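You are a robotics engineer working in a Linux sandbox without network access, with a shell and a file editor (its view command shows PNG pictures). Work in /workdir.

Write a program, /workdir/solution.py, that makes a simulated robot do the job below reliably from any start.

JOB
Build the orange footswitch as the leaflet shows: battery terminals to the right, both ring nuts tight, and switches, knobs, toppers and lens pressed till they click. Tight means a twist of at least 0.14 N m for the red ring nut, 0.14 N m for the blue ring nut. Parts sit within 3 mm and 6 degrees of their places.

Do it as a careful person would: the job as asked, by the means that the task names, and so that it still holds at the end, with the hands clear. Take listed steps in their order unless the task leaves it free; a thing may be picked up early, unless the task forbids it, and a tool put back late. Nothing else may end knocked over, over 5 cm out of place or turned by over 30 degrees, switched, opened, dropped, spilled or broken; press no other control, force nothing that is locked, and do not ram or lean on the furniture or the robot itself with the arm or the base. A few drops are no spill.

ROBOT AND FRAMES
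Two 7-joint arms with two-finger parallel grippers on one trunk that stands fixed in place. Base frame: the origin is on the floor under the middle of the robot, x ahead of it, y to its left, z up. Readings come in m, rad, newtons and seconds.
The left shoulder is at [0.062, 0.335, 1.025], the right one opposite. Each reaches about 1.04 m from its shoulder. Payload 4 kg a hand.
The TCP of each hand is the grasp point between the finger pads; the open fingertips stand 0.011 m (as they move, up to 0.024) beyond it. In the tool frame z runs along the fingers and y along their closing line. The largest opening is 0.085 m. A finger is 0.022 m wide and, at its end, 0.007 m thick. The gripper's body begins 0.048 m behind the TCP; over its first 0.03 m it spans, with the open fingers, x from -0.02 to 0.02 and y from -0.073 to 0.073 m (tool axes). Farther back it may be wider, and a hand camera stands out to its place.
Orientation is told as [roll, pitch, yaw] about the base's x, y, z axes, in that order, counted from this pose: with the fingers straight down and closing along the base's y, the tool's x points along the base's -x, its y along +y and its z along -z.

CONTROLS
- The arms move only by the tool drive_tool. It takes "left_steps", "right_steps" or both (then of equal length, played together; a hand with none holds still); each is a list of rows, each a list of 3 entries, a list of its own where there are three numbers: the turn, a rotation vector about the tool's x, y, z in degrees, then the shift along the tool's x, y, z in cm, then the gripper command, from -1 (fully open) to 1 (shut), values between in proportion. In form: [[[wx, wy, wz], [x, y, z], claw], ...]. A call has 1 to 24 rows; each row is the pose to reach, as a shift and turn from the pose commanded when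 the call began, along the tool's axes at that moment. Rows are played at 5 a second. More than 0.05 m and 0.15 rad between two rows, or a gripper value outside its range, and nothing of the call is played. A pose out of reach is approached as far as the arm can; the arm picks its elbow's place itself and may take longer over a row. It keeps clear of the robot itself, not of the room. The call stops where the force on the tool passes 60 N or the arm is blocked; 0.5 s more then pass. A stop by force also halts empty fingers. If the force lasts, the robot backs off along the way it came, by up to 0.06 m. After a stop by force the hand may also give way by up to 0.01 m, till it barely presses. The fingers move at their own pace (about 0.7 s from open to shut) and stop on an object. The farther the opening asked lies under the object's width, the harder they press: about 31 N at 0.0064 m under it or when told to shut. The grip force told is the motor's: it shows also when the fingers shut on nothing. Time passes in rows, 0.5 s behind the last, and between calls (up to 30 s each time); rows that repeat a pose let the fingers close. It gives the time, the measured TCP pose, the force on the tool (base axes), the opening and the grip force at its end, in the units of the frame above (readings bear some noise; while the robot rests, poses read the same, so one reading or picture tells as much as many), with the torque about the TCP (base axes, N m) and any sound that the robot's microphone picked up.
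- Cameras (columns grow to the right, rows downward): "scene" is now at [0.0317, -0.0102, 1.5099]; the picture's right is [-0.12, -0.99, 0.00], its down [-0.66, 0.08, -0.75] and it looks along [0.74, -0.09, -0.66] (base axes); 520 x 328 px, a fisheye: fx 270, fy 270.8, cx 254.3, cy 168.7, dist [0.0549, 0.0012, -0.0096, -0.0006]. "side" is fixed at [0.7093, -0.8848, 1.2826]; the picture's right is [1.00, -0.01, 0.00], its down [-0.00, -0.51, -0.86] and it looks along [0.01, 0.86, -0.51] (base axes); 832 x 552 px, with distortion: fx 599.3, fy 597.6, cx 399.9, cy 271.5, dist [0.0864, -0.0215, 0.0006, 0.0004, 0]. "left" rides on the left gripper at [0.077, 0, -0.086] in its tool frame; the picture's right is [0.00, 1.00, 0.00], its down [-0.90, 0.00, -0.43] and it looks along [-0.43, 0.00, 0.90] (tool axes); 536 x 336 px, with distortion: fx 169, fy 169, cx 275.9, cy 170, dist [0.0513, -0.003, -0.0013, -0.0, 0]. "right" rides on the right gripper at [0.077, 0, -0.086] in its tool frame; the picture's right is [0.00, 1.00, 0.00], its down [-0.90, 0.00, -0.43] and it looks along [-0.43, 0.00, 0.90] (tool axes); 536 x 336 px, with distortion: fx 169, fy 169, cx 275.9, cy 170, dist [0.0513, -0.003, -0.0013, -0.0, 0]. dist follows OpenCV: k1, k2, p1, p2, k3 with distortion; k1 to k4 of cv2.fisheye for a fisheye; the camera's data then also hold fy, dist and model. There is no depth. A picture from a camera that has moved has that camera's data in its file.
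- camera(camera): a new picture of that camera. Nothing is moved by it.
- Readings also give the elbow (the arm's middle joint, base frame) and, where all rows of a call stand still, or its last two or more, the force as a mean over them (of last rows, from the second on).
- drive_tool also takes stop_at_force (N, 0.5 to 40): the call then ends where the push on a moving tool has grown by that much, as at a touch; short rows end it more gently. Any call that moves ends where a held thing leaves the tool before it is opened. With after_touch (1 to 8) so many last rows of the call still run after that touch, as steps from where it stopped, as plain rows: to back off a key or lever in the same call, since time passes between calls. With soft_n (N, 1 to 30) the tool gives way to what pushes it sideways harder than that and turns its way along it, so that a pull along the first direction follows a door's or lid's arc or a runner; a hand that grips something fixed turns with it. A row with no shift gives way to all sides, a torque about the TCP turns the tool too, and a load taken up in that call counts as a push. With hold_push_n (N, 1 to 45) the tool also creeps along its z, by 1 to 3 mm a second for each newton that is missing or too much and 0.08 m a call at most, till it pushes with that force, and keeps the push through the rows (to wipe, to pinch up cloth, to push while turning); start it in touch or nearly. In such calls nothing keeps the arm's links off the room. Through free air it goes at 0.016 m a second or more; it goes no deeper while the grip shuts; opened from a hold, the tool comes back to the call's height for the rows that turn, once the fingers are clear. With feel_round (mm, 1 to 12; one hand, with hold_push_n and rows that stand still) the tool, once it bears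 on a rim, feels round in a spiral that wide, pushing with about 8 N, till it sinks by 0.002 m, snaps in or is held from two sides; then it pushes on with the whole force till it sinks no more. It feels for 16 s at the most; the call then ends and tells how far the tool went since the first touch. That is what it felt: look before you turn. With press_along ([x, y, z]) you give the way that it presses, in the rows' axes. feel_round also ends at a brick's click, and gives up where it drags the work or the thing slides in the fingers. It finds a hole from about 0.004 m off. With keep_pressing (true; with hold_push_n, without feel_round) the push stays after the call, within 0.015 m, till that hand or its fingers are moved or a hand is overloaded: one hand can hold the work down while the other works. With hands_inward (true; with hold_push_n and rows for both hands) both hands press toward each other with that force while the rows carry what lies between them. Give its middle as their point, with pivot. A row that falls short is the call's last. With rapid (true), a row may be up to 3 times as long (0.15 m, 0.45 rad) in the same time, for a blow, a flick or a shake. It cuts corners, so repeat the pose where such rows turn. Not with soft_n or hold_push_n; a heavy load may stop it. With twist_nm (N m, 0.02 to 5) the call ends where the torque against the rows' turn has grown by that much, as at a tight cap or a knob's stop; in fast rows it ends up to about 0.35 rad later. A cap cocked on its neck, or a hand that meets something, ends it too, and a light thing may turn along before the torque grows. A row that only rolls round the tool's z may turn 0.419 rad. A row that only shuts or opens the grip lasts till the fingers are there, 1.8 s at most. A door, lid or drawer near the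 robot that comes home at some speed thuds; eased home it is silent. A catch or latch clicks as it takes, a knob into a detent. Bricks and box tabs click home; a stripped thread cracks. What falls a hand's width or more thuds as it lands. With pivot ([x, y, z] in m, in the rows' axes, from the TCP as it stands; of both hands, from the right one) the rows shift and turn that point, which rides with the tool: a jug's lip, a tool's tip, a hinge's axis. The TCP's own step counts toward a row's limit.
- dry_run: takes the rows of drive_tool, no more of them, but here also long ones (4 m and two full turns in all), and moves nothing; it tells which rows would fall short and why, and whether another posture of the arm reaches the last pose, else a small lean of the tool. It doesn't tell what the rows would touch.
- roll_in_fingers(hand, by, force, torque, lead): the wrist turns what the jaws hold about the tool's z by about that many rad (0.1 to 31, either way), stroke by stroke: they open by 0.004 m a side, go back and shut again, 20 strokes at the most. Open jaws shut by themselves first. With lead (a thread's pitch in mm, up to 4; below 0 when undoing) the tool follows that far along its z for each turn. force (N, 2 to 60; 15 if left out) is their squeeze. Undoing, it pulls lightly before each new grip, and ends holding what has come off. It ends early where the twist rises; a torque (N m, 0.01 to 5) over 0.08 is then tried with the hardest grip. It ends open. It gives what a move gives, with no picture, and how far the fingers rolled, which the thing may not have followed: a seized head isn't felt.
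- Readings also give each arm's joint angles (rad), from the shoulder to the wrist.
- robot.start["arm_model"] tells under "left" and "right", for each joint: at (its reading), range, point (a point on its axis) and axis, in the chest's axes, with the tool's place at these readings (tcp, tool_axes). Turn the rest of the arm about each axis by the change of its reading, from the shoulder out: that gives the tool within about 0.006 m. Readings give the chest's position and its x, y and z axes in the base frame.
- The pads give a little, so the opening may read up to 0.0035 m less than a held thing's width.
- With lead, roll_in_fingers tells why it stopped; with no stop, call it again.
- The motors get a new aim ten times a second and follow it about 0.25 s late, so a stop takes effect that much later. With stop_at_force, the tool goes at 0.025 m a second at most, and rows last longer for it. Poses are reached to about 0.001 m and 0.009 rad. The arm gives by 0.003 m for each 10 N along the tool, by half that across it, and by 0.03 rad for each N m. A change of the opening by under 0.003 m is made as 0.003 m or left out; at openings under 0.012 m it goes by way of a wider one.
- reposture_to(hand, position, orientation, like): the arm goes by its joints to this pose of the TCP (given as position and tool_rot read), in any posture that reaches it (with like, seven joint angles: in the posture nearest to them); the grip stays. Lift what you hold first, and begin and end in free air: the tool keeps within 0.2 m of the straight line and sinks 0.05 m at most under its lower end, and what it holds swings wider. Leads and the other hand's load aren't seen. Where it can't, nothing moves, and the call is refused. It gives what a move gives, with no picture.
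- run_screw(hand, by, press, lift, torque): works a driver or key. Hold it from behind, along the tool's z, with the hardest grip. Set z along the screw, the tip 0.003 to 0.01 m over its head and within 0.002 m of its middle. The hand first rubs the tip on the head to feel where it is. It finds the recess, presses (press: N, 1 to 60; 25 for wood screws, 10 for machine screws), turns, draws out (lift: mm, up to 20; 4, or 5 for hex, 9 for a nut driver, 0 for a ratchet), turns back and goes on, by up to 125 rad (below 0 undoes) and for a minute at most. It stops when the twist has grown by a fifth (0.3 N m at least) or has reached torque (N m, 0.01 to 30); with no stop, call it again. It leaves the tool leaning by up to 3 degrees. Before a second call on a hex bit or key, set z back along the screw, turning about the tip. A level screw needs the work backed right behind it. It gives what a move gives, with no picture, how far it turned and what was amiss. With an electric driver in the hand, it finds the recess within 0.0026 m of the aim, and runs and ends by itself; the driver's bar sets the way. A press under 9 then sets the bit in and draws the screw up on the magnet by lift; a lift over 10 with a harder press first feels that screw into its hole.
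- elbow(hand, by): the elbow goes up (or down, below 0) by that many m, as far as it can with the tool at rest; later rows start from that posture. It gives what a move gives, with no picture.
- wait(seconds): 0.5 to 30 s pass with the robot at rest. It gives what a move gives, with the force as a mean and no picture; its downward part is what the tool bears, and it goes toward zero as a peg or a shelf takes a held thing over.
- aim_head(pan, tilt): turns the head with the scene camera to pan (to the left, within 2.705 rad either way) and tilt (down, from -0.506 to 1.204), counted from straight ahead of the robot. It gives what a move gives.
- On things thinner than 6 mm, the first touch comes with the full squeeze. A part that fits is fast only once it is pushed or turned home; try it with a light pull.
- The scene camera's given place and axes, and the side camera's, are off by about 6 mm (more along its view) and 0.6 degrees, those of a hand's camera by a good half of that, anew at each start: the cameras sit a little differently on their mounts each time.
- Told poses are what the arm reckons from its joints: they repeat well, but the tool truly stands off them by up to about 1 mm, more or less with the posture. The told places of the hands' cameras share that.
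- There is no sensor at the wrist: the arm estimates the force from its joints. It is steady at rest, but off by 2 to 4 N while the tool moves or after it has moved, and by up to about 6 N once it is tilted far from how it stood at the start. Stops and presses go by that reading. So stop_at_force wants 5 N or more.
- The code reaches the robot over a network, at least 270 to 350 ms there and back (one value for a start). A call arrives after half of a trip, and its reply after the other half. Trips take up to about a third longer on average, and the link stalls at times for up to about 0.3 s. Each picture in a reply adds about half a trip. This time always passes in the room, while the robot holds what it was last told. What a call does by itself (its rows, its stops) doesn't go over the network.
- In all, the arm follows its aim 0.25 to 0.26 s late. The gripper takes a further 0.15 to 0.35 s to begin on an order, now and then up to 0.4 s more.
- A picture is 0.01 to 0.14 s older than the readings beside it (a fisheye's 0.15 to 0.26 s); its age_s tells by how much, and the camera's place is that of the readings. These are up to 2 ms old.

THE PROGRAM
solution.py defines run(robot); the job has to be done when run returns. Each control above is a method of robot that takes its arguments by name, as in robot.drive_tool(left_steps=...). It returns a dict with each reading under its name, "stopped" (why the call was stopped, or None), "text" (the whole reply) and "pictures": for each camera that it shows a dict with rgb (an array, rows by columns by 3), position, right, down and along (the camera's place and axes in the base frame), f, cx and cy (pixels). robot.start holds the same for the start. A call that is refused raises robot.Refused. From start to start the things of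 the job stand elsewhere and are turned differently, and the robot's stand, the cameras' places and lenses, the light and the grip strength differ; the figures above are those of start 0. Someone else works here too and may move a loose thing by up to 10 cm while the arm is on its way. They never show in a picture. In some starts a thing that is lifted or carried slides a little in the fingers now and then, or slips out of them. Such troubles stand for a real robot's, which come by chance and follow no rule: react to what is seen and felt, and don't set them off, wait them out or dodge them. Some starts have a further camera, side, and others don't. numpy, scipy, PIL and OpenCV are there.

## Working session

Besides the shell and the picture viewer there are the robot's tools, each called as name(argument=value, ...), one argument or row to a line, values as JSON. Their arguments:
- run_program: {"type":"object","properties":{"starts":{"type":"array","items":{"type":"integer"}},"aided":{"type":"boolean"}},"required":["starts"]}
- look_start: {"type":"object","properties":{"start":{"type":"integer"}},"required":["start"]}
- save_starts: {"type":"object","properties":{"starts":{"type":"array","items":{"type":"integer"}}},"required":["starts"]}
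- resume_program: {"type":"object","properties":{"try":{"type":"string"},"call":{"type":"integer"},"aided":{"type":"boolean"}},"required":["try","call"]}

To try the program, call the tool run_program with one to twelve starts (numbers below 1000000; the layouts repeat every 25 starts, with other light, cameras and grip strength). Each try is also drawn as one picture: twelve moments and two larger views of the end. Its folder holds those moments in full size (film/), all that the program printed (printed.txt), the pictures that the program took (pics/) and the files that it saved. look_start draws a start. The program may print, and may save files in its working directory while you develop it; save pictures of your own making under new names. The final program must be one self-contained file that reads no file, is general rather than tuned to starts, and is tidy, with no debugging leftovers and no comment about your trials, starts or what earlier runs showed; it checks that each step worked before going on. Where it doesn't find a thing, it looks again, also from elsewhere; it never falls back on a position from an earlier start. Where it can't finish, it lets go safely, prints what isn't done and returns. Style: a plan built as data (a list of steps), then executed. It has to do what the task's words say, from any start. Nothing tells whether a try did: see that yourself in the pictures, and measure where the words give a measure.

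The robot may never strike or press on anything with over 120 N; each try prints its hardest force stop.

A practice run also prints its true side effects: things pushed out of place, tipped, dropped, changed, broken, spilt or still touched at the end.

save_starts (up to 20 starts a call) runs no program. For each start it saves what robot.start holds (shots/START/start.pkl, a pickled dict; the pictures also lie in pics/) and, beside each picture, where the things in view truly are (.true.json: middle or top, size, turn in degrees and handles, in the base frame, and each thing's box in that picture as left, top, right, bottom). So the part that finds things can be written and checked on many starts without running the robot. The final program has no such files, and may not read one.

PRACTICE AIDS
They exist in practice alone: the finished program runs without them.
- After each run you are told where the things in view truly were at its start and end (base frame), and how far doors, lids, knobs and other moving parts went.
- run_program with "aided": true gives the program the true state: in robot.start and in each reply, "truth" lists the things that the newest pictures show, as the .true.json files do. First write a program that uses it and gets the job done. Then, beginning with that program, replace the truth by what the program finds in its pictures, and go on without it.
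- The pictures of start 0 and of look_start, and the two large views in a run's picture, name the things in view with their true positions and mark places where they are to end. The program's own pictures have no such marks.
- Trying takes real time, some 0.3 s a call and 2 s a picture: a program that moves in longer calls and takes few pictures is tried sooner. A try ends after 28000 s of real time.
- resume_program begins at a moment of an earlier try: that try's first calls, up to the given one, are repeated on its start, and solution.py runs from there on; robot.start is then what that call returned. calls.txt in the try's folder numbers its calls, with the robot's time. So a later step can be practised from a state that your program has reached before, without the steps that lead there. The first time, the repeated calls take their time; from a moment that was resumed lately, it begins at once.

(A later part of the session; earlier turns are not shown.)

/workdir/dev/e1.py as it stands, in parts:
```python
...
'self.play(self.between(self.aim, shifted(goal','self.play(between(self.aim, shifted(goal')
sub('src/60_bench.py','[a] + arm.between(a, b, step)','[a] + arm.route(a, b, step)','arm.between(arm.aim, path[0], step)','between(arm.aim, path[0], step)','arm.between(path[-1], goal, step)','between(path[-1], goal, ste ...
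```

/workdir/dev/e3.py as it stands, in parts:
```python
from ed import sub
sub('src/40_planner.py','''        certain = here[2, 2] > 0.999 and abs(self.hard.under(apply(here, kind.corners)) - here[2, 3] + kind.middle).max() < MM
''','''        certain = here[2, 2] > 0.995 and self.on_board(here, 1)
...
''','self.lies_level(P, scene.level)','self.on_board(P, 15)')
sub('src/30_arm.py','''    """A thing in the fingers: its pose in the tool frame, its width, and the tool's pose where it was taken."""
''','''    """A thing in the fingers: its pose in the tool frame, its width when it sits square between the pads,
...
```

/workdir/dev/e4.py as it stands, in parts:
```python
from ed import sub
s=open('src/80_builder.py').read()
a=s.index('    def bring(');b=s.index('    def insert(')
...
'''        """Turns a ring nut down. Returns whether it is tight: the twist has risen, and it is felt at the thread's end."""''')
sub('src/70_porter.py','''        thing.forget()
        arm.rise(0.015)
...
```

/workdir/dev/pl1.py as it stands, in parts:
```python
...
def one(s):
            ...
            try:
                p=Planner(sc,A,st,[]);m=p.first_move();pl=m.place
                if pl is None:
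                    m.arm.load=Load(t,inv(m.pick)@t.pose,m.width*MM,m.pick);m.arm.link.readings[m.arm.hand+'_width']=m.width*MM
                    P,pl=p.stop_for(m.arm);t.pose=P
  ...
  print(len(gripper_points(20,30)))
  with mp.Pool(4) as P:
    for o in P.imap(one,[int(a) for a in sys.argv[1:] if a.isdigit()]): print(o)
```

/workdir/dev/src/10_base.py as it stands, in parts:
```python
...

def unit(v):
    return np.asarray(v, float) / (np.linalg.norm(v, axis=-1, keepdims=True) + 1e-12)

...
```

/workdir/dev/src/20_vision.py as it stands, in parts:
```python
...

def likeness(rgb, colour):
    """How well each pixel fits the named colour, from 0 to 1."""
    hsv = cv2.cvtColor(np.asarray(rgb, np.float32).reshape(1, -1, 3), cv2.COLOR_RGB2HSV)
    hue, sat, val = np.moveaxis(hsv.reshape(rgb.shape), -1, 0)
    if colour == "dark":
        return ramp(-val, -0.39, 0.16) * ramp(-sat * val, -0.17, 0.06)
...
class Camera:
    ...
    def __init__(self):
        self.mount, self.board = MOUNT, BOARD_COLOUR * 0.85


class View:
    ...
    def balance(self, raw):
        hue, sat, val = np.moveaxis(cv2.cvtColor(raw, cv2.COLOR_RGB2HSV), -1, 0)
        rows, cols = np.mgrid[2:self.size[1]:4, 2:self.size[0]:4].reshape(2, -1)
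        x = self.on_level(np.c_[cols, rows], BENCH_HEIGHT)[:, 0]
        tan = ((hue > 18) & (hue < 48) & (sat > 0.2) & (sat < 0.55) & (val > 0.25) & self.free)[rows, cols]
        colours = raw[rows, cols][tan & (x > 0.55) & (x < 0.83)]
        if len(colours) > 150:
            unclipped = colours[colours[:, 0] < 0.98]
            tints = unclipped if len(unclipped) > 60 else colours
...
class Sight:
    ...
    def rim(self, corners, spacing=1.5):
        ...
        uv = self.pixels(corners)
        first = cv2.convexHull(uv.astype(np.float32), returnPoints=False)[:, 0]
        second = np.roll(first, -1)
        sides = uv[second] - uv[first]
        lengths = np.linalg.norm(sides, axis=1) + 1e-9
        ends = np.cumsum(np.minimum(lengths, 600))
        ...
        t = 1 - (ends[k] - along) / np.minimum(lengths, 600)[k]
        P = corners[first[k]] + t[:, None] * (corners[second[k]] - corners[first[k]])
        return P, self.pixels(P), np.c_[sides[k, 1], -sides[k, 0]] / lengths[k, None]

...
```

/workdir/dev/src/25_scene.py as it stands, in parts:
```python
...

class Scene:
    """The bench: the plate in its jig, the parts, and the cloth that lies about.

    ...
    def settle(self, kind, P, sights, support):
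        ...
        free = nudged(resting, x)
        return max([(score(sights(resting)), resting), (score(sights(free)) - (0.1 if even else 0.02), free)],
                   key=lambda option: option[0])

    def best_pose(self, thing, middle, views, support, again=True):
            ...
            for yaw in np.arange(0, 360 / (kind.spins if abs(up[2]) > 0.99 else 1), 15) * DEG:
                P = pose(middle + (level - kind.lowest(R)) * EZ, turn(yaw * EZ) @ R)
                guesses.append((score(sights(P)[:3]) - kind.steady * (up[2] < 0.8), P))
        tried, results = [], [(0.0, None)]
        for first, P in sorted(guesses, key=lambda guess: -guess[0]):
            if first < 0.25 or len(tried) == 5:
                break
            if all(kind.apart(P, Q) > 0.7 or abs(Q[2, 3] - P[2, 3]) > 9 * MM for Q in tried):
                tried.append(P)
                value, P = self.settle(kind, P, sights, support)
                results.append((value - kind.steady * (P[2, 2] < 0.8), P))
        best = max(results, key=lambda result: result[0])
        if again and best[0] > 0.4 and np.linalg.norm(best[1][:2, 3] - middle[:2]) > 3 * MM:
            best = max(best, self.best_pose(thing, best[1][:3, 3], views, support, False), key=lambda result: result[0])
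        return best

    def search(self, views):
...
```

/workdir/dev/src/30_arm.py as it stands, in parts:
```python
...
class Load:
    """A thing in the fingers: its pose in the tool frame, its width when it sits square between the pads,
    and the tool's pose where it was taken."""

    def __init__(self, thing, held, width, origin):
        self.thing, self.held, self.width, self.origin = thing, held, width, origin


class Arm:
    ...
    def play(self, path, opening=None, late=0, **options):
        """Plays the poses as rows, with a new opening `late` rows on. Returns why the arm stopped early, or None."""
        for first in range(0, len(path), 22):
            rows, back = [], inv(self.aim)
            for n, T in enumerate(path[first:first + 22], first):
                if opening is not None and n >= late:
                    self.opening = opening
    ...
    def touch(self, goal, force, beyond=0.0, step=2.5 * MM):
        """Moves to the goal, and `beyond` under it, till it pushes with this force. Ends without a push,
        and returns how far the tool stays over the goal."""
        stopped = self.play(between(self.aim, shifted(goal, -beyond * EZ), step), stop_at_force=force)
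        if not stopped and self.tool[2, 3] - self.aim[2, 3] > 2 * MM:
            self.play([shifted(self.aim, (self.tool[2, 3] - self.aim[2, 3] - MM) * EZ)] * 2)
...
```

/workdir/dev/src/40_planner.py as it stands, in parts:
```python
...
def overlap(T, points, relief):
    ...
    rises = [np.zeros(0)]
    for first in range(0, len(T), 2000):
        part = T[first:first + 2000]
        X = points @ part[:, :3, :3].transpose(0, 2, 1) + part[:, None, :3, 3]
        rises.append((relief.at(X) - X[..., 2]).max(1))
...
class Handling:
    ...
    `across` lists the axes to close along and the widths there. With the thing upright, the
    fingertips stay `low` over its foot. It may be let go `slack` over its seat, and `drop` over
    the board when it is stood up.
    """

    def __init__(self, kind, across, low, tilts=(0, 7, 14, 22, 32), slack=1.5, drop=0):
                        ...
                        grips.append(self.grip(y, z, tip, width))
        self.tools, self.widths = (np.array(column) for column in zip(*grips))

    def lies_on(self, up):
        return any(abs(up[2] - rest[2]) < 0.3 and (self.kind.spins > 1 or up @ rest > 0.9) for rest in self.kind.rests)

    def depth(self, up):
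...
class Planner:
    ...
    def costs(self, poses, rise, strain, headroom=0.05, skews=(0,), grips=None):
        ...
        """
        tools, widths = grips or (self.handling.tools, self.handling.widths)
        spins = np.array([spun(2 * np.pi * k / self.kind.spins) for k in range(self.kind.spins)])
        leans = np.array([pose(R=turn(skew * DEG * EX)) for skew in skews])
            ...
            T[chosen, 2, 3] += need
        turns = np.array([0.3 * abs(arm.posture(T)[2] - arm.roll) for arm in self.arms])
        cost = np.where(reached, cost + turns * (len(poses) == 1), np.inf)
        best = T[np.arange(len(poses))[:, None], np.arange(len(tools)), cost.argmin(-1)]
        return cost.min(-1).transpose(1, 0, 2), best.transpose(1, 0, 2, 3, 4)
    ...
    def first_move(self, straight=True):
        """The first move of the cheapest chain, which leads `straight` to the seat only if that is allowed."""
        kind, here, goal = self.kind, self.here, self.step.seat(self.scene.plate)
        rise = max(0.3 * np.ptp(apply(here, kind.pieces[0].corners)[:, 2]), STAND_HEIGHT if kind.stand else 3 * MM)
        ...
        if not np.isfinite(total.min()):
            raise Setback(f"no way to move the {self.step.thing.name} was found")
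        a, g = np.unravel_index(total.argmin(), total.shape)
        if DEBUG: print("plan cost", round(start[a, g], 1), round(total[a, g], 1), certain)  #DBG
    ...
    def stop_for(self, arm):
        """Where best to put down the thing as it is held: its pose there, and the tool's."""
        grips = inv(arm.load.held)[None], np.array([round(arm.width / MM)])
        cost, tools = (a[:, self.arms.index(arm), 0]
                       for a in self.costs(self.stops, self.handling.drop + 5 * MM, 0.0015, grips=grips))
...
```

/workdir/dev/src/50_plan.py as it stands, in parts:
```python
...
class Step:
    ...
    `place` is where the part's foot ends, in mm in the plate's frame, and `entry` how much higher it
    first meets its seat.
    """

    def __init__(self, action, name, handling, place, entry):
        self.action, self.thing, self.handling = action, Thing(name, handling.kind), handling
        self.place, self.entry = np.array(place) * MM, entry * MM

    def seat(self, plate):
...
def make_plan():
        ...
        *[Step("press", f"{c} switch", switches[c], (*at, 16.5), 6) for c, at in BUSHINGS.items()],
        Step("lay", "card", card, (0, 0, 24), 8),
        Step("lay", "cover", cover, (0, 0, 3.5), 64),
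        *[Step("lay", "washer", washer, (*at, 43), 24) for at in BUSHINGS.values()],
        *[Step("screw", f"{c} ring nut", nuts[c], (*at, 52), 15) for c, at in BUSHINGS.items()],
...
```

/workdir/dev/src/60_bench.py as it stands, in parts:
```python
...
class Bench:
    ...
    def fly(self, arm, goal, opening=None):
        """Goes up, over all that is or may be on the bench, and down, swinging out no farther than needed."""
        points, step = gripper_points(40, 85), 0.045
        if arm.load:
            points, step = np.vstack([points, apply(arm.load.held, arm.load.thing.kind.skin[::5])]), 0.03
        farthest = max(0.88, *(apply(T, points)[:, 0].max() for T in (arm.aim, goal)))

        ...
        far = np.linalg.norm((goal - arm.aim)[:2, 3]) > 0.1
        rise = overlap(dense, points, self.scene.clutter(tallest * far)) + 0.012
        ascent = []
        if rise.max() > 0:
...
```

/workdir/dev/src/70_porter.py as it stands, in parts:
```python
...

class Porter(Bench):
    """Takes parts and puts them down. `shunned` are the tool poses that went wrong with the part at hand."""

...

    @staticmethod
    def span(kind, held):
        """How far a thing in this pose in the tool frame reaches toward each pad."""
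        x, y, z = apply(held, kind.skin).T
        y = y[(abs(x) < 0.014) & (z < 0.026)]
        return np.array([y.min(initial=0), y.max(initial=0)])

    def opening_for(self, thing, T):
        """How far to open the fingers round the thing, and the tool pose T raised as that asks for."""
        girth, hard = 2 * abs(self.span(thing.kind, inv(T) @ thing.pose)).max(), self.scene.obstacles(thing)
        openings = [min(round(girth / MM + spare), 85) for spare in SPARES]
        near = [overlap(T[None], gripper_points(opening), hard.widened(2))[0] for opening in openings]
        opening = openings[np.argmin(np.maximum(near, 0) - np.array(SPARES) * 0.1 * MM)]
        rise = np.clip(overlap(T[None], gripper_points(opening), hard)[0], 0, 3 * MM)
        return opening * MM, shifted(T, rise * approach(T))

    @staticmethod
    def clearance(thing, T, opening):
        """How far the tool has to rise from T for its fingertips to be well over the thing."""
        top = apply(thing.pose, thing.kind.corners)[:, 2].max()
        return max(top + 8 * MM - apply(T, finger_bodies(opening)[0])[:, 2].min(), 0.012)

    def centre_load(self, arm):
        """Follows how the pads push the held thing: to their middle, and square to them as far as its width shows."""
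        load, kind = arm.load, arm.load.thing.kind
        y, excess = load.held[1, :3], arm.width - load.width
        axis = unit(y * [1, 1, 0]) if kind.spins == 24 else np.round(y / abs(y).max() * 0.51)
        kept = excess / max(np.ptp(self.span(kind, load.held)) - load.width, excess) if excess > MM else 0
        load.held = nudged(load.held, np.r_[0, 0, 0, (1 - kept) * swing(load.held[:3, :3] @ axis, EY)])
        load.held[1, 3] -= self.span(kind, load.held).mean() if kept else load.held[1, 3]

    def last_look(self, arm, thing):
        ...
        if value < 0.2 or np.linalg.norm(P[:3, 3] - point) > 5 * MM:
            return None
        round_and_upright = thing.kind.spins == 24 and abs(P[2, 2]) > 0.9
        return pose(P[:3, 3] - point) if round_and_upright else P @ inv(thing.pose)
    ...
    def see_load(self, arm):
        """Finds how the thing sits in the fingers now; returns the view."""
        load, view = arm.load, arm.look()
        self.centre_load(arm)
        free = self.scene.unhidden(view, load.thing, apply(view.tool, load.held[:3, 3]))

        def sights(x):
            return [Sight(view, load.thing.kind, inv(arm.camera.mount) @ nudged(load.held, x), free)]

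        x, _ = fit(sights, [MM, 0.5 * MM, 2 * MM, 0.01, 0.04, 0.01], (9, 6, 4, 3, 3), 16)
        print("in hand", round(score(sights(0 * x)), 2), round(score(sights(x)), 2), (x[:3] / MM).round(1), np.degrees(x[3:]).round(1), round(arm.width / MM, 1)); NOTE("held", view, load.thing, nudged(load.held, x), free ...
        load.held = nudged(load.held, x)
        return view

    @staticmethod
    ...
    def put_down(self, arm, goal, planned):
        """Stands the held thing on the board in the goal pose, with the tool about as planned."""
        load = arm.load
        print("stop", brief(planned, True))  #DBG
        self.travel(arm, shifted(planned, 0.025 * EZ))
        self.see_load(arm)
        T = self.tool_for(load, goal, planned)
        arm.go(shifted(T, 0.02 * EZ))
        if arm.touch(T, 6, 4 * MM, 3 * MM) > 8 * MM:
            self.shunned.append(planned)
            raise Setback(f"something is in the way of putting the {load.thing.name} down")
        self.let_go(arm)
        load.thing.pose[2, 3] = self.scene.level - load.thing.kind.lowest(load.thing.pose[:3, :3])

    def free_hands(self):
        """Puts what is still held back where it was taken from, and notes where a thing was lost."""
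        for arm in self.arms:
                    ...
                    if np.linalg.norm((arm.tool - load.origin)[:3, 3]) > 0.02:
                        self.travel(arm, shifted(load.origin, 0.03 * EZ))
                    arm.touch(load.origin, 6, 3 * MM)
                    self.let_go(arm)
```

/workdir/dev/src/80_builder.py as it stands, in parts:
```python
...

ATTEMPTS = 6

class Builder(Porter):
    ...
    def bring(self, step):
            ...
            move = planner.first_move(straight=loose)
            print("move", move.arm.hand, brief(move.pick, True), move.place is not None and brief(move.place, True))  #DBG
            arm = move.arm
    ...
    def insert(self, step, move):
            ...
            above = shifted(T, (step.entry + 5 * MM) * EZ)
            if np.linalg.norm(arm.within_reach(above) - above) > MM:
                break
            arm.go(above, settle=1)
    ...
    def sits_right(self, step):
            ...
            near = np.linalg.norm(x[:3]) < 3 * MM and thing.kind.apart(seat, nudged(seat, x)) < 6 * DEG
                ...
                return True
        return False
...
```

```bash
cd /workdir/dev; cp -r src old/src_v3; cat > e_a.py <<'E'
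from ed import sub
sub('src/20_vision.py',
'''        self.mount, self.board = MOUNT, BOARD_COLOUR * 0.85
''','''        self.mount, self.board = MOUNT, None
''',
'''        hue, sat, val = np.moveaxis(cv2.cvtColor(raw, cv2.COLOR_RGB2HSV), -1, 0)
        rows, cols = np.mgrid[2:self.size[1]:4, 2:self.size[0]:4].reshape(2, -1)
        x = self.on_level(np.c_[cols, rows], BENCH_HEIGHT)[:, 0]
        tan = ((hue > 18) & (hue < 48) & (sat > 0.2) & (sat < 0.55) & (val > 0.25) & self.free)[rows, cols]
        colours = raw[rows, cols][tan & (x > 0.55) & (x < 0.83)]
        if len(colours) > 150:
''','''        """Follows how the camera renders the board, which takes up most of its first picture of the bench."""
        rows, cols = np.mgrid[2:self.size[1]:4, 2:self.size[0]:4].reshape(2, -1)
        x, y, _ = self.on_level(np.c_[cols, rows], BENCH_HEIGHT).T
        colours = raw[rows, cols][self.free[rows, cols] & (x > 0.55) & (x < 0.83) & (abs(y) < 0.5)]
        if self.camera.board is None:
            self.camera.board = np.median(colours, 0)
        if len(colours):
            hue, sat, val = to_hsv(colours * (BOARD_COLOUR / self.camera.board))
            colours = colours[(hue > 20) & (hue < 44) & (sat > 0.24) & (sat < 0.54) & (val > 0.35)]
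        if len(colours) > 150:
''',
'''def likeness(rgb, colour):
    """How well each pixel fits the named colour, from 0 to 1."""
    hsv = cv2.cvtColor(np.asarray(rgb, np.float32).reshape(1, -1, 3), cv2.COLOR_RGB2HSV)
    hue, sat, val = np.moveaxis(hsv.reshape(rgb.shape), -1, 0)
''','''def to_hsv(rgb):
    hsv = cv2.cvtColor(np.asarray(rgb, np.float32).reshape(1, -1, 3), cv2.COLOR_RGB2HSV)
    return np.moveaxis(hsv.reshape(rgb.shape), -1, 0)


def likeness(rgb, colour):
    """How well each pixel fits the named colour, from 0 to 1."""
    hue, sat, val = to_hsv(rgb)
''')
E
python3 e_a.py; cat > w4.py <<'E'
from nv import *
for d in sorted(glob.glob('/workdir/runs/01[78]_*')):
    P=stream(d+'/views.pkl');C={h:Camera() for h in HANDS};D=[]
    for p in P[:120]:
        c=C[p[1]];c.mount=p[3];View(p[0],c,p[2]);D.append(np.r_[c.board/c.board[1]/(p[4]/p[4][1])-1,c.board[1]/p[4][1]-1][[0,2,3]])
    D=np.abs(D);print(d[-9:],len(D),(D.mean(0)*100).round(1),(D.max(0)*100).round(1),D.max(1).argmax(),*[C[h].board for h in HANDS])
E
python3 w4.py
```

```text
_start100 116 [0.1 0.1 0.1] [0.7 0.2 2.1] 16 [0.67 0.53 0.37] [0.65 0.52 0.37]
start1007 102 [0.  0.  0.1] [0.1 0.1 1.2] 93 [0.77 0.65 0.51] [0.89 0.75 0.6 ]
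_start101 112 [0.  0.  0.2] [0.1 0.1 2.8] 77 [0.72 0.62 0.48] [0.89 0.76 0.58]
_start103 110 [0.  0.  0.2] [0.2 0.1 1.8] 59 [0.62 0.51 0.39] [0.77 0.64 0.5 ]
_start106 114 [0.  0.  0.1] [0.1 0.1 1.6] 63 [0.75 0.61 0.48] [0.89 0.73 0.57]
_start109 120 [0.  0.1 0.2] [0.2 0.3 2.1] 29 [0.73 0.64 0.54] [0.79 0.65 0.54]
_start112 120 [0.  0.  0.1] [0.3 0.2 2. ] 76 [0.65 0.54 0.43] [0.69 0.6  0.48]
_start114 120 [0.  0.  0.1] [0.2 0.2 1.5] 74 [0.76 0.63 0.49] [0.76 0.62 0.48]
_start119 120 [0.  0.  0.2] [0.4 0.2 1.3] 92 [0.78 0.63 0.47] [0.7  0.58 0.44]
_start122 120 [0.  0.  0.1] [0.2 0.2 1.6] 15 [0.71 0.6  0.47] [0.92 0.78 0.62]
17_start5 120 [0.  0.  0.1] [0.1 0.1 0.4] 11 [0.54 0.43 0.32] [0.63 0.52 0.4 ]
start1007 111 [0.  0.  0.3] [0.4 0.2 4. ] 57 [0.82 0.69 0.55] [0.95 0.8  0.63]
_start104 118 [0.  0.  0.1] [0.1 0.  0.3] 83 [0.63 0.52 0.41] [0.62 0.5  0.39]
_start108 120 [0.  0.  0.1] [0.3 0.2 1.3] 51 [0.77 0.68 0.55] [0.81 0.65 0.51]
_start110 120 [0.  0.1 0.3] [0.4 0.4 5.6] 89 [0.61 0.49 0.35] [1.04 0.8  0.57]
_start112 110 [0. 0. 0.] [0.1 0.1 0.2] 2 [0.67 0.56 0.45] [0.78 0.68 0.55]
_start113 17 [0. 0. 0.] [0.  0.  0.5] 7 [0.55 0.44 0.33] [0.55 0.45 0.34]
_start115 106 [0.  0.  0.1] [0.3 0.2 0.6] 97 [0.57 0.44 0.32] [0.67 0.53 0.39]
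_start116 108 [0.  0.  0.1] [0.6 0.1 1.9] 15 [0.63 0.51 0.39] [0.6  0.5  0.39]
_start119 111 [0.  0.  0.1] [0.3 0.2 1.5] 58 [0.81 0.66 0.49] [0.77 0.63 0.47]
_start122 120 [0.  0.  0.3] [0.3 0.2 2.9] 41 [0.83 0.72 0.57] [0.81 0.69 0.55]
_start305 120 [0.  0.  0.2] [0.2 0.2 0.9] 80 [0.63 0.54 0.43] [0.74 0.62 0.47]
_start330 120 [10.5  7.9 19.3] [ 31.9  25.4 112.9] 62 [0.66 0.54 0.4 ] [0.75 0.76 0.67]
```

```bash
cd /workdir/dev; cat > h1.py <<'E'
from g1 import *
import collections
G=collections.defaultdict(list)
for d,tag,n,name,s in notes('01[78]_*',tags=['held']):
    v,kind=s.view,s.kind;held=v.camera.mount@s.place
    def S(h): return [Sight(v,kind,inv(v.camera.mount)@h,s.free)]
    def refine(h):
        x,sh=fit(lambda x:S(nudged(h,x)),[MM,.5*MM,2*MM,.01,.04,.01],(9,6,4,3,3),16);h=nudged(h,x);return score(S(h)),sh,h
    a=refine(held)
    down=-v.tool[2,:3]*[1,0,1];piv=pose(EZ*(tip_depth(v.width)-.008))
    C=[(p,z,shifted(piv@pose(R=turn(p*DEG*EY))@inv(piv)@held,z*MM*down)) for p in range(-40,41,8) for z in (0,4,8,12)]
    p,z,h=max(C,key=lambda c:score(S(c[2])));b=refine(h)
    G[name.split()[-1]].append(b[0]-a[0])
    if b[0]-a[0]>.06: print(d[:3],d[9:],n,name,'%.2f %.2f -> %.2f %.2f'%(*a[:2],*b[:2]),p,z,np.degrees(turn_of(b[2][:3,:3]@held[:3,:3].T))[1].round(),((b[2]-held)[:3,3]/MM).round())
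for k,g in G.items(): print(k,len(g),np.percentile(g,[50,90,100]))
E
python3 h1.py
```

```text
017 101 66 washer 0.43 0.54 -> 0.50 0.22 40 8 39.0 [ 1. -0.  9.]
017 101 87 knob 0.35 0.54 -> 0.75 0.28 40 0 40.0 [ 2. -0. -6.]
017 101 106 lens 0.82 0.00 -> 0.91 0.62 40 8 39.0 [-0.  0.  1.]
017 103 28 red switch 0.88 0.46 -> 1.02 0.88 24 8 24.0 [1. 0. 8.]
017 103 58 cover 0.93 0.39 -> 1.01 0.54 -8 4 -7.0 [-4.  0.  1.]
017 106 93 knob 0.60 0.51 -> 0.73 0.31 40 0 40.0 [ 1. -0. -1.]
017 109 101 washer 0.35 0.47 -> 0.53 0.25 40 8 38.0 [0. 0. 8.]
017 109 119 knob 0.63 0.51 -> 0.76 0.31 40 0 40.0 [ 2. -0. -2.]
017 109 139 lens 0.72 0.55 -> 0.83 0.82 -24 4 -24.0 [-1. -0.  4.]
017 112 31 blue switch 0.02 0.00 -> 0.10 0.00 24 0 24.0 [ 2.  0. -1.]
017 119 36 blue switch 0.04 0.00 -> 0.10 0.00 24 4 24.0 [-1.  0.  2.]
017 119 105 washer 0.27 0.29 -> 0.38 0.28 40 8 38.0 [ 0. -0.  9.]
017 119 122 knob 0.59 0.52 -> 0.74 0.29 40 0 40.0 [ 1.  0. -1.]
017 122 32 blue switch 0.95 0.88 -> 1.04 0.84 -8 0 -6.0 [-1.  0.  0.]
018 1007 64 washer 0.33 0.43 -> 0.50 0.16 40 8 38.0 [0. 0. 8.]
018 104 18 battery 0.51 0.65 -> 0.65 0.47 40 12 40.0 [ 3. -0. 11.]
018 104 87 knob 0.41 0.57 -> 0.51 0.39 -40 4 -42.0 [-3. -0.  3.]
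018 108 41 red switch 0.88 0.50 -> 1.04 1.00 24 8 24.0 [1. 0. 8.]
018 108 45 blue switch 0.09 0.00 -> 0.17 0.00 16 8 16.0 [-6.  0.  4.]
018 108 60 cover 0.51 0.11 -> 0.78 0.11 -40 12 -44.0 [-15.  -0.   6.]
018 108 91 washer 0.22 0.33 -> 0.34 0.26 40 12 39.0 [-1. -0. 10.]
018 108 102 blue ring nut 0.77 0.57 -> 0.88 0.71 -40 8 -40.0 [-4. -0.  6.]
018 108 139 knob 0.45 0.50 -> 0.73 0.30 40 0 41.0 [ 1. -0. -5.]
018 108 156 lens 0.74 0.67 -> 0.85 0.67 -32 4 -32.0 [-2. -0.  4.]
018 110 19 battery 0.56 0.21 -> 0.76 0.28 -40 8 -40.0 [-6.  0.  7.]
018 110 100 cover 0.81 0.21 -> 1.03 0.69 -16 4 -15.0 [-6.  0.  1.]
018 110 147 knob 0.61 0.51 -> 0.73 0.34 40 0 40.0 [ 1.  0. -2.]
018 112 35 blue switch 0.01 0.00 -> 0.10 0.00 24 0 24.0 [ 2.  0. -1.]
018 115 32 red switch 0.77 0.85 -> 0.87 0.73 8 0 5.0 [ 1. -0. -1.]
018 116 33 red switch 0.90 0.48 -> 1.03 1.00 24 8 24.0 [ 1. -0.  7.]
018 119 41 blue switch 0.05 0.00 -> 0.11 0.00 16 4 16.0 [-1.  0.  2.]
018 119 64 washer 0.40 0.48 -> 0.51 0.25 40 12 40.0 [-2.  0. 13.]
018 119 69 washer 0.24 0.30 -> 0.35 0.27 40 8 38.0 [ 0. -0.  9.]
018 119 86 knob 0.57 0.55 -> 0.74 0.29 40 0 40.0 [ 1.  0. -1.]
018 122 86 knob 0.60 0.52 -> 0.74 0.27 40 0 40.0 [ 2. -0. -2.]
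018 122 193 lens 0.51 0.00 -> 0.57 0.00 -40 4 -41.0 [1. 0. 1.]
battery 38 [0.   0.04 0.2 ]
switch 92 [0.   0.06 0.17]
card 20 [0.   0.   0.06]
cover 40 [0.   0.05 0.28]
washer 35 [0.   0.11 0.18]
nut 34 [0.01 0.05 0.11]
knob 58 [0.01 0.13 0.41]
topper 33 [0.   0.02 0.04]
lens 20 [0.04 0.09 0.11]
```

```bash
cd /workdir/dev; cat > h2.py <<'E'
from g1 import *
want=[('018_start108',41),('018_start116',33),('017_start103',28),('018_start108',45),('018_start112',35),('018_start119',41),('018_start108',102),('018_start108',156),('018_start108',139),('018_start110',100)]
ims=[]
for r,k in want:
    for d,tag,n,name,s in notes(r,tags=['held']):
        if n==k: ims.append(tile(s,240,txt=f'{d[9:]} {n} {name}'))
Image.fromarray(np.vstack([np.hstack(ims[:5]),np.hstack(ims[5:])])).save('a.png')
E
python3 h2.py; grep -a -A9 "===== 1 " /workdir/runs/018_start116/log.txt | cut -c1-130;  awk '/===== 1 /,/===== 2/' /workdir/runs/018_start116/log.txt | grep -a "in hand\|truth\|^stop\|^move"; awk '/===== 2 /,/===== 3/' /workdir/runs/018_start119/log.txt | grep -a "in hand\|truth\|^stop\|^move"
```

```text
===== 1 red switch call 84 clock 177.9 real 216 cpu 22
examine red switch 2 0.99 (0.7418,0.3308,0.7679) up [ 0.99 -0.02 -0.1 ] yaw 97
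   TRUE red stomp switch [-0.   1.7 -0.6] tilt 90 95.9 yaw 106.0 97.2 [0.757, 0.778]
examine red switch 3 0.97 (0.7416,0.3308,0.7673) up [1. 0. 0.] yaw -71
   TRUE red stomp switch [-0.2  1.7  0.3] tilt 90 90.0 yaw 106.0 -70.7 [0.757, 0.778]
plan cost 6.2 25.9 False
move left (0.738,0.341,0.785) 289/-24/0 False
hover 1.0 (0.7419,0.3305,0.7673) up [1. 0. 0.] yaw -71 [ 0.2 -0.3  0. ]
grip 21.2 [-0.   0.   0.3] [ 0.  -0.5  0. ]
stop (0.620,0.168,0.778) 90/66/0
move left (0.738,0.341,0.785) 289/-24/0 False
stop (0.620,0.168,0.778) 90/66/0
in hand 0.86 0.93 [-0.1  0.  -0.4] [ 0.   0.1 -0. ] 21.2
   truth red stomp switch [0.6 0.2 1.3] tilt 1 0.3 yaw 91.0 90.3
move left (0.620,0.151,0.788) 91/0/0 (0.696,0.018,0.805) 90/0/0
in hand 0.88 0.9 [-0.4  0.  -1.2] [ 0.   0.6 -0. ] 21.2
   truth red stomp switch [0.8 1.4 1.8] tilt 0 0.5 yaw 90.0 0.1
move left (0.583,0.331,0.785) 151/-34/3 False
stop (0.597,0.169,0.781) 90/60/0
in hand 0.05 0.05 [0. 0. 0.] [0. 0. 0.] 21.3
   truth blue stomp switch [ 0.  -2.2  1. ] tilt 4 0.3 yaw 90.0 90.1
move right (0.598,0.148,0.790) 270/7/0 (0.693,-0.118,0.806) 180/7/0
in hand 0.96 0.93 [-0.4 -0.  -1. ] [-0.   0.5  0. ] 20.7
   truth blue stomp switch [-0.6  0.   1.9] tilt 0 0.5 yaw 0.0 -90.0
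```

View /workdir/dev/a.png

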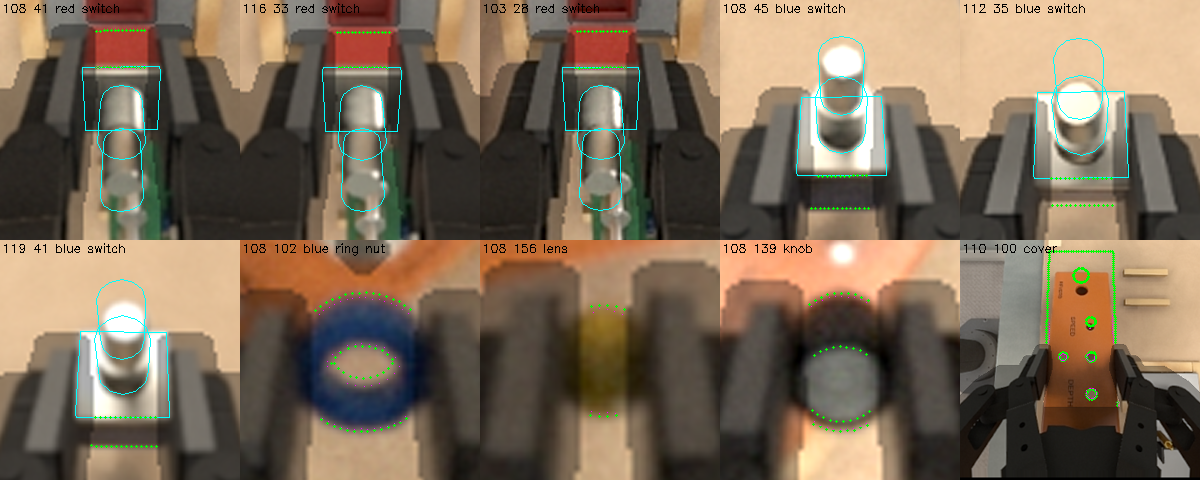

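```bash
cd /workdir/dev; cat > e_b.py <<'E'
from ed import sub
# ---- scene: search along the long axis
sub('src/25_scene.py',
'''        tried, results = [], [(0.0, None)]
        for first, P in sorted(guesses, key=lambda guess: -guess[0]):
            if first < 0.25 or len(tried) == 5:
                break
            if all(kind.apart(P, Q) > 0.7 or abs(Q[2, 3] - P[2, 3]) > 9 * MM for Q in tried):
                tried.append(P)
                value, P = self.settle(kind, P, sights, support)
                results.append((value - kind.steady * (P[2, 2] < 0.8), P))
        best = max(results, key=lambda result: result[0])
        if again and best[0] > 0.4 and np.linalg.norm(best[1][:2, 3] - middle[:2]) > 3 * MM:
            best = max(best, self.best_pose(thing, best[1][:3, 3], views, support, False), key=lambda result: result[0])
        return best
''','''
        def rating(P):
            return score(sights(P)[:3]) - kind.steady * (P[2, 2] < 0.8)

        guesses = leading(kind, guesses, rating, 10)
        if kind.spins == 1:
            shifts = np.linspace(-0.8, 0.8, 13) * kind.radius
            guesses = [shifted(P, shift * P[:3, 0] * [1, 1, 0]) for P in guesses for shift in shifts]
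        results = [self.settle(kind, P, sights, support) for P in leading(kind, guesses, rating, 5)]
        value, P = max([(0.0, None)] + [(value - kind.steady * (P[2, 2] < 0.8), P) for value, P in results], key=first)
        if again and value > 0.4 and np.linalg.norm(P[:2, 3] - middle[:2]) > 3 * MM:
            return max((value, P), self.best_pose(thing, P[:3, 3], views, support, False), key=first)
        return value, P
''',
'''                P = pose(middle + (level - kind.lowest(R)) * EZ, turn(yaw * EZ) @ R)
                guesses.append((score(sights(P)[:3]) - kind.steady * (up[2] < 0.8), P))
''','''                guesses.append(pose(middle + (level - kind.lowest(R)) * EZ, turn(yaw * EZ) @ R))
''',
'''        return max([(score(sights(resting)), resting), (score(sights(free)) - (0.1 if even else 0.02), free)],
                   key=lambda option: option[0])
''','''        return max((score(sights(resting)), resting), (score(sights(free)) - (0.1 if even else 0.02), free), key=first)
''',
'''class Scene:
''','''def leading(kind, poses, rating, most):
    """The best rated of these poses of a shape that differ from each other in how it is turned or how high it lies."""
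    chosen = []
    for value, P in sorted(((rating(P), P) for P in poses), key=first, reverse=True):
        if value < 0.2 or len(chosen) == most:
            break
        if all(kind.apart(P, Q) > 0.7 or abs(Q[2, 3] - P[2, 3]) > 9 * MM for Q in chosen):
            chosen.append(P)
    return chosen


class Scene:
''')
sub('src/10_base.py','''def unit(v):
''','''def first(pair):
    return pair[0]


def unit(v):
''')
sub('src/20_vision.py','''        first = cv2.convexHull(uv.astype(np.float32), returnPoints=False)[:, 0]
        second = np.roll(first, -1)
        sides = uv[second] - uv[first]
''','''        tails = cv2.convexHull(uv.astype(np.float32), returnPoints=False)[:, 0]
        heads = np.roll(tails, -1)
        sides = uv[heads] - uv[tails]
''','''        P = corners[first[k]] + t[:, None] * (corners[second[k]] - corners[first[k]])
''','''        P = corners[tails[k]] + t[:, None] * (corners[heads[k]] - corners[tails[k]])
''')
sub('src/30_arm.py','''        for first in range(0, len(path), 22):
            rows, back = [], inv(self.aim)
            for n, T in enumerate(path[first:first + 22], first):
''','''        for done in range(0, len(path), 22):
            rows, back = [], inv(self.aim)
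            for n, T in enumerate(path[done:done + 22], done):
''',
'''        and returns how far the tool stays over the goal."""
        stopped = self.play(between(self.aim, shifted(goal, -beyond * EZ), step), stop_at_force=force)
''','''        and returns how far the tool stays over the goal. An early stop counts only if it happens again."""
        for _ in range(2):
            stopped = self.play(between(self.aim, shifted(goal, -beyond * EZ), step), stop_at_force=force)
            if not stopped or self.tool[2, 3] - goal[2, 3] < 4 * MM:
                break
''',
'''    """A thing in the fingers: its pose in the tool frame, its width when it sits square between the pads,
    and the tool's pose where it was taken."""

    def __init__(self, thing, held, width, origin):
        self.thing, self.held, self.width, self.origin = thing, held, width, origin
''','''    """A thing in the fingers: its pose in the tool frame, its width when it sits square between the pads,
    and the tool's pose where it was taken. `sag` is the room that it gets in case it swings down in the grip."""

    def __init__(self, thing, held, width, origin):
        self.thing, self.held, self.width, self.origin = thing, held, width, origin
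        self.sag = 0.5 * max(thing.kind.radius - 0.02, 0)
''')
sub('src/40_planner.py','''    for first in range(0, len(T), 2000):
        part = T[first:first + 2000]
''','''    for done in range(0, len(T), 200):
        part = T[done:done + 200]
''',
'''    fingertips stay `low` over its foot. It may be let go `slack` over its seat, and `drop` over
    the board when it is stood up.
''','''    fingertips stay `low` over its foot. It may be let go `slack` over its seat, and `drop` over
    the board when it is stood up. `risks` are the costs of the grips that a round thing may be squeezed out of.
''',
'''        self.tools, self.widths = (np.array(column) for column in zip(*grips))
''','''        self.tools, self.widths = (np.array(column) for column in zip(*grips))
        along = self.tools[:, :3, 2]
        bite = (self.tools[:, :3, 3] * along).sum(1) + tip_depth(self.widths * MM) + 0.7 * kind.middle * abs(along[:, 2])
        self.risks = np.maximum(4 - bite / MM, 0) ** 2 * (kind.spins == 24)
''',
'''        turns = np.array([0.3 * abs(arm.posture(T)[2] - arm.roll) for arm in self.arms])
        cost = np.where(reached, cost + turns * (len(poses) == 1), np.inf)
''','''        cost = np.where(reached, cost + risks[:, None], np.inf)
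        if len(poses) == 1:
            cost += [0.3 * abs(arm.posture(T)[2] - arm.roll) for arm in self.arms]
''',
'''        tools, widths = grips or (self.handling.tools, self.handling.widths)
''','''        tools, widths, risks = grips or (self.handling.tools, self.handling.widths, self.handling.risks)
''',
'''        grips = inv(arm.load.held)[None], np.array([round(arm.width / MM)])
''','''        grips = inv(arm.load.held)[None], np.array([round(arm.width / MM)]), np.zeros(1)
''',
'''        """The first move of the cheapest chain, which leads `straight` to the seat only if that is allowed."""
''','''        """The first move of the cheapest chain, if there is one. It leads `straight` to the seat only if allowed."""
''',
'''            raise Setback(f"no way to move the {self.step.thing.name} was found")
''','''            return None
''')
sub('src/50_plan.py','''    first meets its seat.
    """

    def __init__(self, action, name, handling, place, entry):
        self.action, self.thing, self.handling = action, Thing(name, handling.kind), handling
        self.place, self.entry = np.array(place) * MM, entry * MM
''','''    first meets its seat. `hides` is the earlier step whose part lies loose under this one.
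    """

    def __init__(self, action, name, handling, place, entry, hides=None):
        self.action, self.thing, self.handling = action, Thing(name, handling.kind), handling
        self.place, self.entry, self.hides = np.array(place) * MM, entry * MM, hides
        self.setbacks = 0
''',
'''    return [
        Step("lay", "battery", battery, (0, 0, 3.5), 10),
''','''    lay_battery = Step("lay", "battery", battery, (0, 0, 3.5), 10)
    lay_card = Step("lay", "card", card, (0, 0, 24), 8, hides=lay_battery)
    return [
        lay_battery,
''',
'''        Step("lay", "card", card, (0, 0, 24), 8),
        Step("lay", "cover", cover, (0, 0, 3.5), 64),
''','''        lay_card,
        Step("lay", "cover", cover, (0, 0, 3.5), 64, hides=lay_card),
''')
sub('src/60_bench.py','''        points, step = gripper_points(40, 85), 0.045
        if arm.load:
            points, step = np.vstack([points, apply(arm.load.held, arm.load.thing.kind.skin[::5])]), 0.03
''','''        points, step, margin = gripper_points(40, 85), 0.045, 0.012
        if arm.load:
            points = np.vstack([points, apply(arm.load.held, arm.load.thing.kind.skin[::5])])
            step, margin = 0.03, margin + arm.load.sag
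''','''self.scene.clutter(tallest * far)) + 0.012
''','''self.scene.clutter(tallest * far)) + margin
''')
sub('src/70_porter.py','''        """Finds how the thing sits in the fingers now; returns the view."""
        load, view = arm.load, arm.look()
        self.centre_load(arm)
        free = self.scene.unhidden(view, load.thing, apply(view.tool, load.held[:3, 3]))

        def sights(x):
            return [Sight(view, load.thing.kind, inv(arm.camera.mount) @ nudged(load.held, x), free)]

        x, _ = fit(sights, [MM, 0.5 * MM, 2 * MM, 0.01, 0.04, 0.01], (9, 6, 4, 3, 3), 16)
        print("in hand", round(score(sights(0 * x)), 2), round(score(sights(x)), 2), (x[:3] / MM).round(1), np.degrees(x[3:]).round(1), round(arm.width / MM, 1)); NOTE("held", view, load.thing, nudged(load.held, x), free)  #DBG
        load.held = nudged(load.held, x)
        return view
''','''        """Finds how the thing sits in the fingers now, where a long one may have swung down. Returns the view."""
        load, view = arm.load, arm.look()
        self.centre_load(arm)
        free = self.scene.unhidden(view, load.thing, apply(view.tool, load.held[:3, 3]))

        def sights(held):
            return [Sight(view, load.thing.kind, inv(arm.camera.mount) @ held, free)]

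        def refined(held, handicap):
            x, share = fit(lambda x: sights(nudged(held, x)), [MM, 0.5 * MM, 2 * MM, 0.01, 0.04, 0.01], (9, 6, 4, 3, 3), 16)
            return score(sights(nudged(held, x))) + 0.4 * share - handicap, nudged(held, x)

        results = [refined(load.held, 0)]
        if load.thing.kind.radius > 0.05:
            pivot, down = pose((tip_depth(arm.width) - 0.008) * EZ), -view.tool[2, :3] * [1, 0, 1]
            swung = [shifted(pivot @ pose(R=turn(by * DEG * EY)) @ inv(pivot) @ load.held, sunk * MM * down)
                     for by in range(-42, 43, 6) for sunk in (0, 4, 8)]
            results.append(refined(max(swung, key=lambda held: score(sights(held))), 0.12))
        was = load.held  #DBG
        load.held = max(results, key=first)[1]
        print("in hand", round(score(sights(was)), 2), round(score(sights(load.held)), 2), ((load.held - was)[:3, 3] / MM).round(1), np.degrees(turn_of(load.held[:3, :3] @ was[:3, :3].T)).round(1), round(arm.width / MM, 1), [round(r[0], 2) for r in results]); NOTE("held", view, load.thing, load.held, free)  #DBG
        return view
''',
'''        """Stands the held thing on the board in the goal pose, with the tool about as planned."""
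        load = arm.load
        print("stop", brief(planned, True))  #DBG
        self.travel(arm, shifted(planned, 0.025 * EZ))
        self.see_load(arm)
        T = self.tool_for(load, goal, planned)
        arm.go(shifted(T, 0.02 * EZ))
        if arm.touch(T, 6, 4 * MM, 3 * MM) > 8 * MM:
''','''        """Stands the held thing on the board in the goal pose, with the tool about as planned.
        If it hangs askew, the board levels it."""
        load = arm.load
        print("stop", brief(planned, True))  #DBG
        self.travel(arm, shifted(planned, (0.025 + load.sag) * EZ))
        self.see_load(arm)
        T, force = self.tool_for(load, goal, planned), 6
        if angle(T[:3, 2], planned[:3, 2]) > ASKEW:
            T, force = planned, 15
        else:
            arm.go(shifted(T, 0.02 * EZ))
        if arm.touch(T, force, 4 * MM, 3 * MM) > 8 * MM + 0.2 * load.sag:
''',
'''class Porter(Bench):
''','''ASKEW = 10 * DEG


class Porter(Bench):
''',
'''    def free_hands(self):
''','''    @staticmethod
    def fingertips_at(arm, point, yaw, opening):
        """The tool pose that has the fingertips at the point, leaning as little as the arm's reach allows."""
        outward = unit((point - arm.shoulder) * [1, 1, 0])
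        for lean in (0, 1, 2, 4, 8, 14, 22, 32, 42, 52):
            R = turn(lean * DEG * np.cross(outward, EZ)) @ tool_axes(yaw)
            T = pose(point - tip_depth(opening) * R[:, 2], R)
            if arm.reaches(T):
                return T
        raise Setback(f"the {arm.hand} hand doesn't reach {point.round(2)}")

    def drag(self, thing):
        """Draws a thing that no grip fits toward the open board, with shut fingertips pressed on its top."""
        middle, body = thing.pose[:3, 3], thing.bodies()[0]
        aside = (middle - self.scene.plate[:3, 3]) * [1, 1, 0]
        way = -EX if aside[0] > 0.1 else unit(aside)
        behind = np.clip(((middle - body) @ way).max() - 6 * MM, 0, 0.025)
        point = np.r_[(middle - behind * way)[:2], body[:, 2].max()]
        arm = self.nearest_arm(point)
        T = self.fingertips_at(arm, point, np.pi, 0)
        print("drag", brief(T, True))  #DBG
        if overlap(T[None], gripper_points(0), self.scene.obstacles(thing))[0] < 2 * MM:
            self.travel(arm, shifted(T, 0.03 * EZ), 0)
            if arm.touch(T, 6, 0.02) < 0.012:
                pressed = shifted(arm.aim, -1.5 * MM * EZ)
                arm.play([pressed] + between(pressed, shifted(pressed, 0.045 * way), 5 * MM), stop_at_force=25)
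            arm.rise(0.03)

    def free_hands(self):
''',
'''                        self.travel(arm, shifted(load.origin, 0.03 * EZ))
                    arm.touch(load.origin, 6, 3 * MM)
''','''                        self.travel(arm, shifted(load.origin, (0.03 + load.sag) * EZ))
                    arm.touch(load.origin, 10, 3 * MM)
''')
sub('src/80_builder.py','''    def fingertips_at(self, arm, point, yaw, opening):
        """The tool pose that has the fingertips at the point, leaning as little as the arm's reach allows."""
        outward = unit((point - arm.shoulder) * [1, 1, 0])
        for lean in (0, 1, 2, 4, 8, 14, 22):
            R = turn(lean * DEG * np.cross(outward, EZ)) @ tool_axes(yaw)
            T = pose(point - tip_depth(opening) * R[:, 2], R)
            if arm.reaches(T):
                return T
        raise Setback(f"the {arm.hand} hand doesn't reach {point.round(2)}")

''','',
'''            print("move", move.arm.hand''','''            if move is None:
                self.drag(thing)
                raise Setback(f"no grip fits the {thing.name} where it lies")
            if move.place is not None and step.hides and not self.sits_right(step.hides):
                if not self.carry_out(step.hides):
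                    raise Setback(f"the {step.hides.thing.name} under it is out of place")
                continue
            print("move", move.arm.hand''',
'''            if np.linalg.norm(arm.within_reach(above) - above) > MM:
''','''            if np.linalg.norm(arm.within_reach(above) - above) > MM or angle(T[:3, 2], move.place[:3, 2]) > ASKEW:
''',
'''            if max(there, best) > 0.4 and (near or there > best - 0.08):
''','''            if max(there, best) > max(0.4, score(sights(seat @ spun(np.pi))) - 0.05) and (near or there > best - 0.08):
''',
'''        self.link.clicked, self.shunned = False, []
        for attempt in range(ATTEMPTS):
            try:
                if self.scene is None:
                    self.get_ready()
                elif attempt:
                    self.free_hands()
                    self.survey()
                self.scene.mirages = []
                getattr(self, step.action)(step)
                return True
            except Exception as setback:
''','''        self.link.clicked, self.shunned = False, []
        while step.setbacks < ATTEMPTS:
            try:
                if self.scene is None:
                    self.get_ready()
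                elif step.setbacks:
                    self.free_hands()
                    self.survey()
                self.scene.mirages = []
                getattr(self, step.action)(step)
                return True
            except Exception as setback:
                step.setbacks += 1
''','ATTEMPTS = 6','ATTEMPTS = 8')
sub('pl1.py','''p=Planner(sc,A,st,[]);m=p.first_move();pl=m.place''','''p=Planner(sc,A,st,[]);m=p.first_move()
                if m is None: raise Setback()
                pl=m.place''','mp.Pool(4)','mp.Pool(2)')
E
python3 e_b.py; ./mk.sh 15; time python3 det1.py; time python3 pl1.py $(seq 0 24)
```

```text
--- 0 16.1 s
   orange cover: e[-64.2  69.1   0.5] tilt 0/0 dyaw 85.9
   yellow lens: e[4.8 2.1 0.3] tilt 90/0 dyaw 0.0
   nylon washer: e[ 2.6  1.8 -0. ] tilt 0/0 dyaw 0.0
--- 3 15.6 s
--- 5 17.1 s
   red switch topper: e[-0.2 -2.1 -2.1] tilt 8/0 dyaw 0.0
--- 11 14.1 s
   orange cover: e[ 1.9  0.5 -3.1] tilt 10/13 dyaw -0.7
--- 14 18.2 s
   blue stomp switch: e[-1.9 -1.1 -1.8] tilt 96/90 dyaw 0.0
--- 19 19.2 s
   red stomp switch: e[-2.8 -0.2  0. ] tilt 90/90 dyaw 0.0
   blue stomp switch: e[ 0.2 -0.7 -1. ] tilt 97/90 dyaw 0.0
   nylon washer: e[ 2.5  2.4 -0.2] tilt 0/0 dyaw 0.0
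--- 20 18.0 s
   red stomp switch: e[ 0.1 -0.5 -1.6] tilt 92/82 dyaw 0.0
   blue stomp switch: e[-2.5 -0.1  0.9] tilt 90/90 dyaw 0.0
--- 22 15.1 s
   yellow lens: e[ 0.9  0.4 -1. ] tilt 90/117 dyaw 0.0
   blue stomp switch: e[-1.2 -0.1 -3.4] tilt 84/78 dyaw 0.0
   nylon washer: MISSING
   nylon washer: MISSING
   fluted knob: e[-179.1   81.5  -11.8] tilt 90/0 dyaw 0.0
   fluted knob: e[ 53.6 634.6  -4.6] tilt 121/0 dyaw 0.0
   fluted knob: e[ 25.1 672.6   0.2] tilt 90/0 dyaw 0.0
--- 24 18.2 s
   nylon washer: e[2.4 0.9 0.2] tilt 0/0 dyaw 0.0
1194
0 4s battery:lr blue_switch:lr cover:lr lens:rr
1 8s battery:lr red_switch:lr blue_switch:lr cover:rr knob:rr lens:rlr
2 5s battery:lr red_switch:llr blue_switch:lr cover:rr knob:rr lens:rr
3 3s battery:ll red_switch:ll blue_switch:lr cover:lr
4 3s battery:lr red_switch:lr blue_switch:lr cover:lr
5 3s battery:lr red_switch:lr blue_switch:lr red_topper:rr
6 4s battery:lr red_switch:lll blue_switch:lr cover:llr
7 3s battery:lr red_switch:ll blue_switch:lr cover:lr knob:rr
8 3s battery:lr blue_switch:llr cover:rr
9 3s battery:lr red_switch:ll blue_switch:lr cover:lr
10 4s battery:lr red_switch:lr blue_switch:llr cover:rr knob:rr
11 7s battery:ll blue_switch:lr cover:ll red_topper:rll
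12 4s battery:lr red_switch:ll blue_switch:llr cover:lr
13 2s battery:lr blue_switch:lr cover:lr
14 5s battery:lr red_switch:lr blue_switch:lr cover:ll knob:rr
15 3s battery:lr red_switch:lr blue_switch:lr cover:llr
16 4s battery:lr red_switch:ll blue_switch:lr cover:lr blue_topper:rr
17 2s battery:lr blue_switch:lr cover:lr
18 3s battery:lr red_switch:ll blue_switch:lr cover:rr lens:rr
19 4s battery:lr red_switch:ll blue_switch:lr cover:lr blue_topper:rr
20 12s battery:llr red_switch:lll blue_switch:lr cover:lr red_topper:rll lens:rr
21 3s battery:ll red_switch:ll blue_switch:lr blue_topper:rr
22 12s battery:lr red_switch:ll blue_switch:lr cover:llr blue_topper:rlr lens:rlr
23 3s red_switch:lll blue_switch:lr cover:ll
24 3s battery:lr red_switch:ll blue_switch:lr cover:lr
real	2m39.209s
user	2m39.272s
sys	0m0.488s

real	1m0.199s
user	1m55.075s
sys	0m1.696s
```

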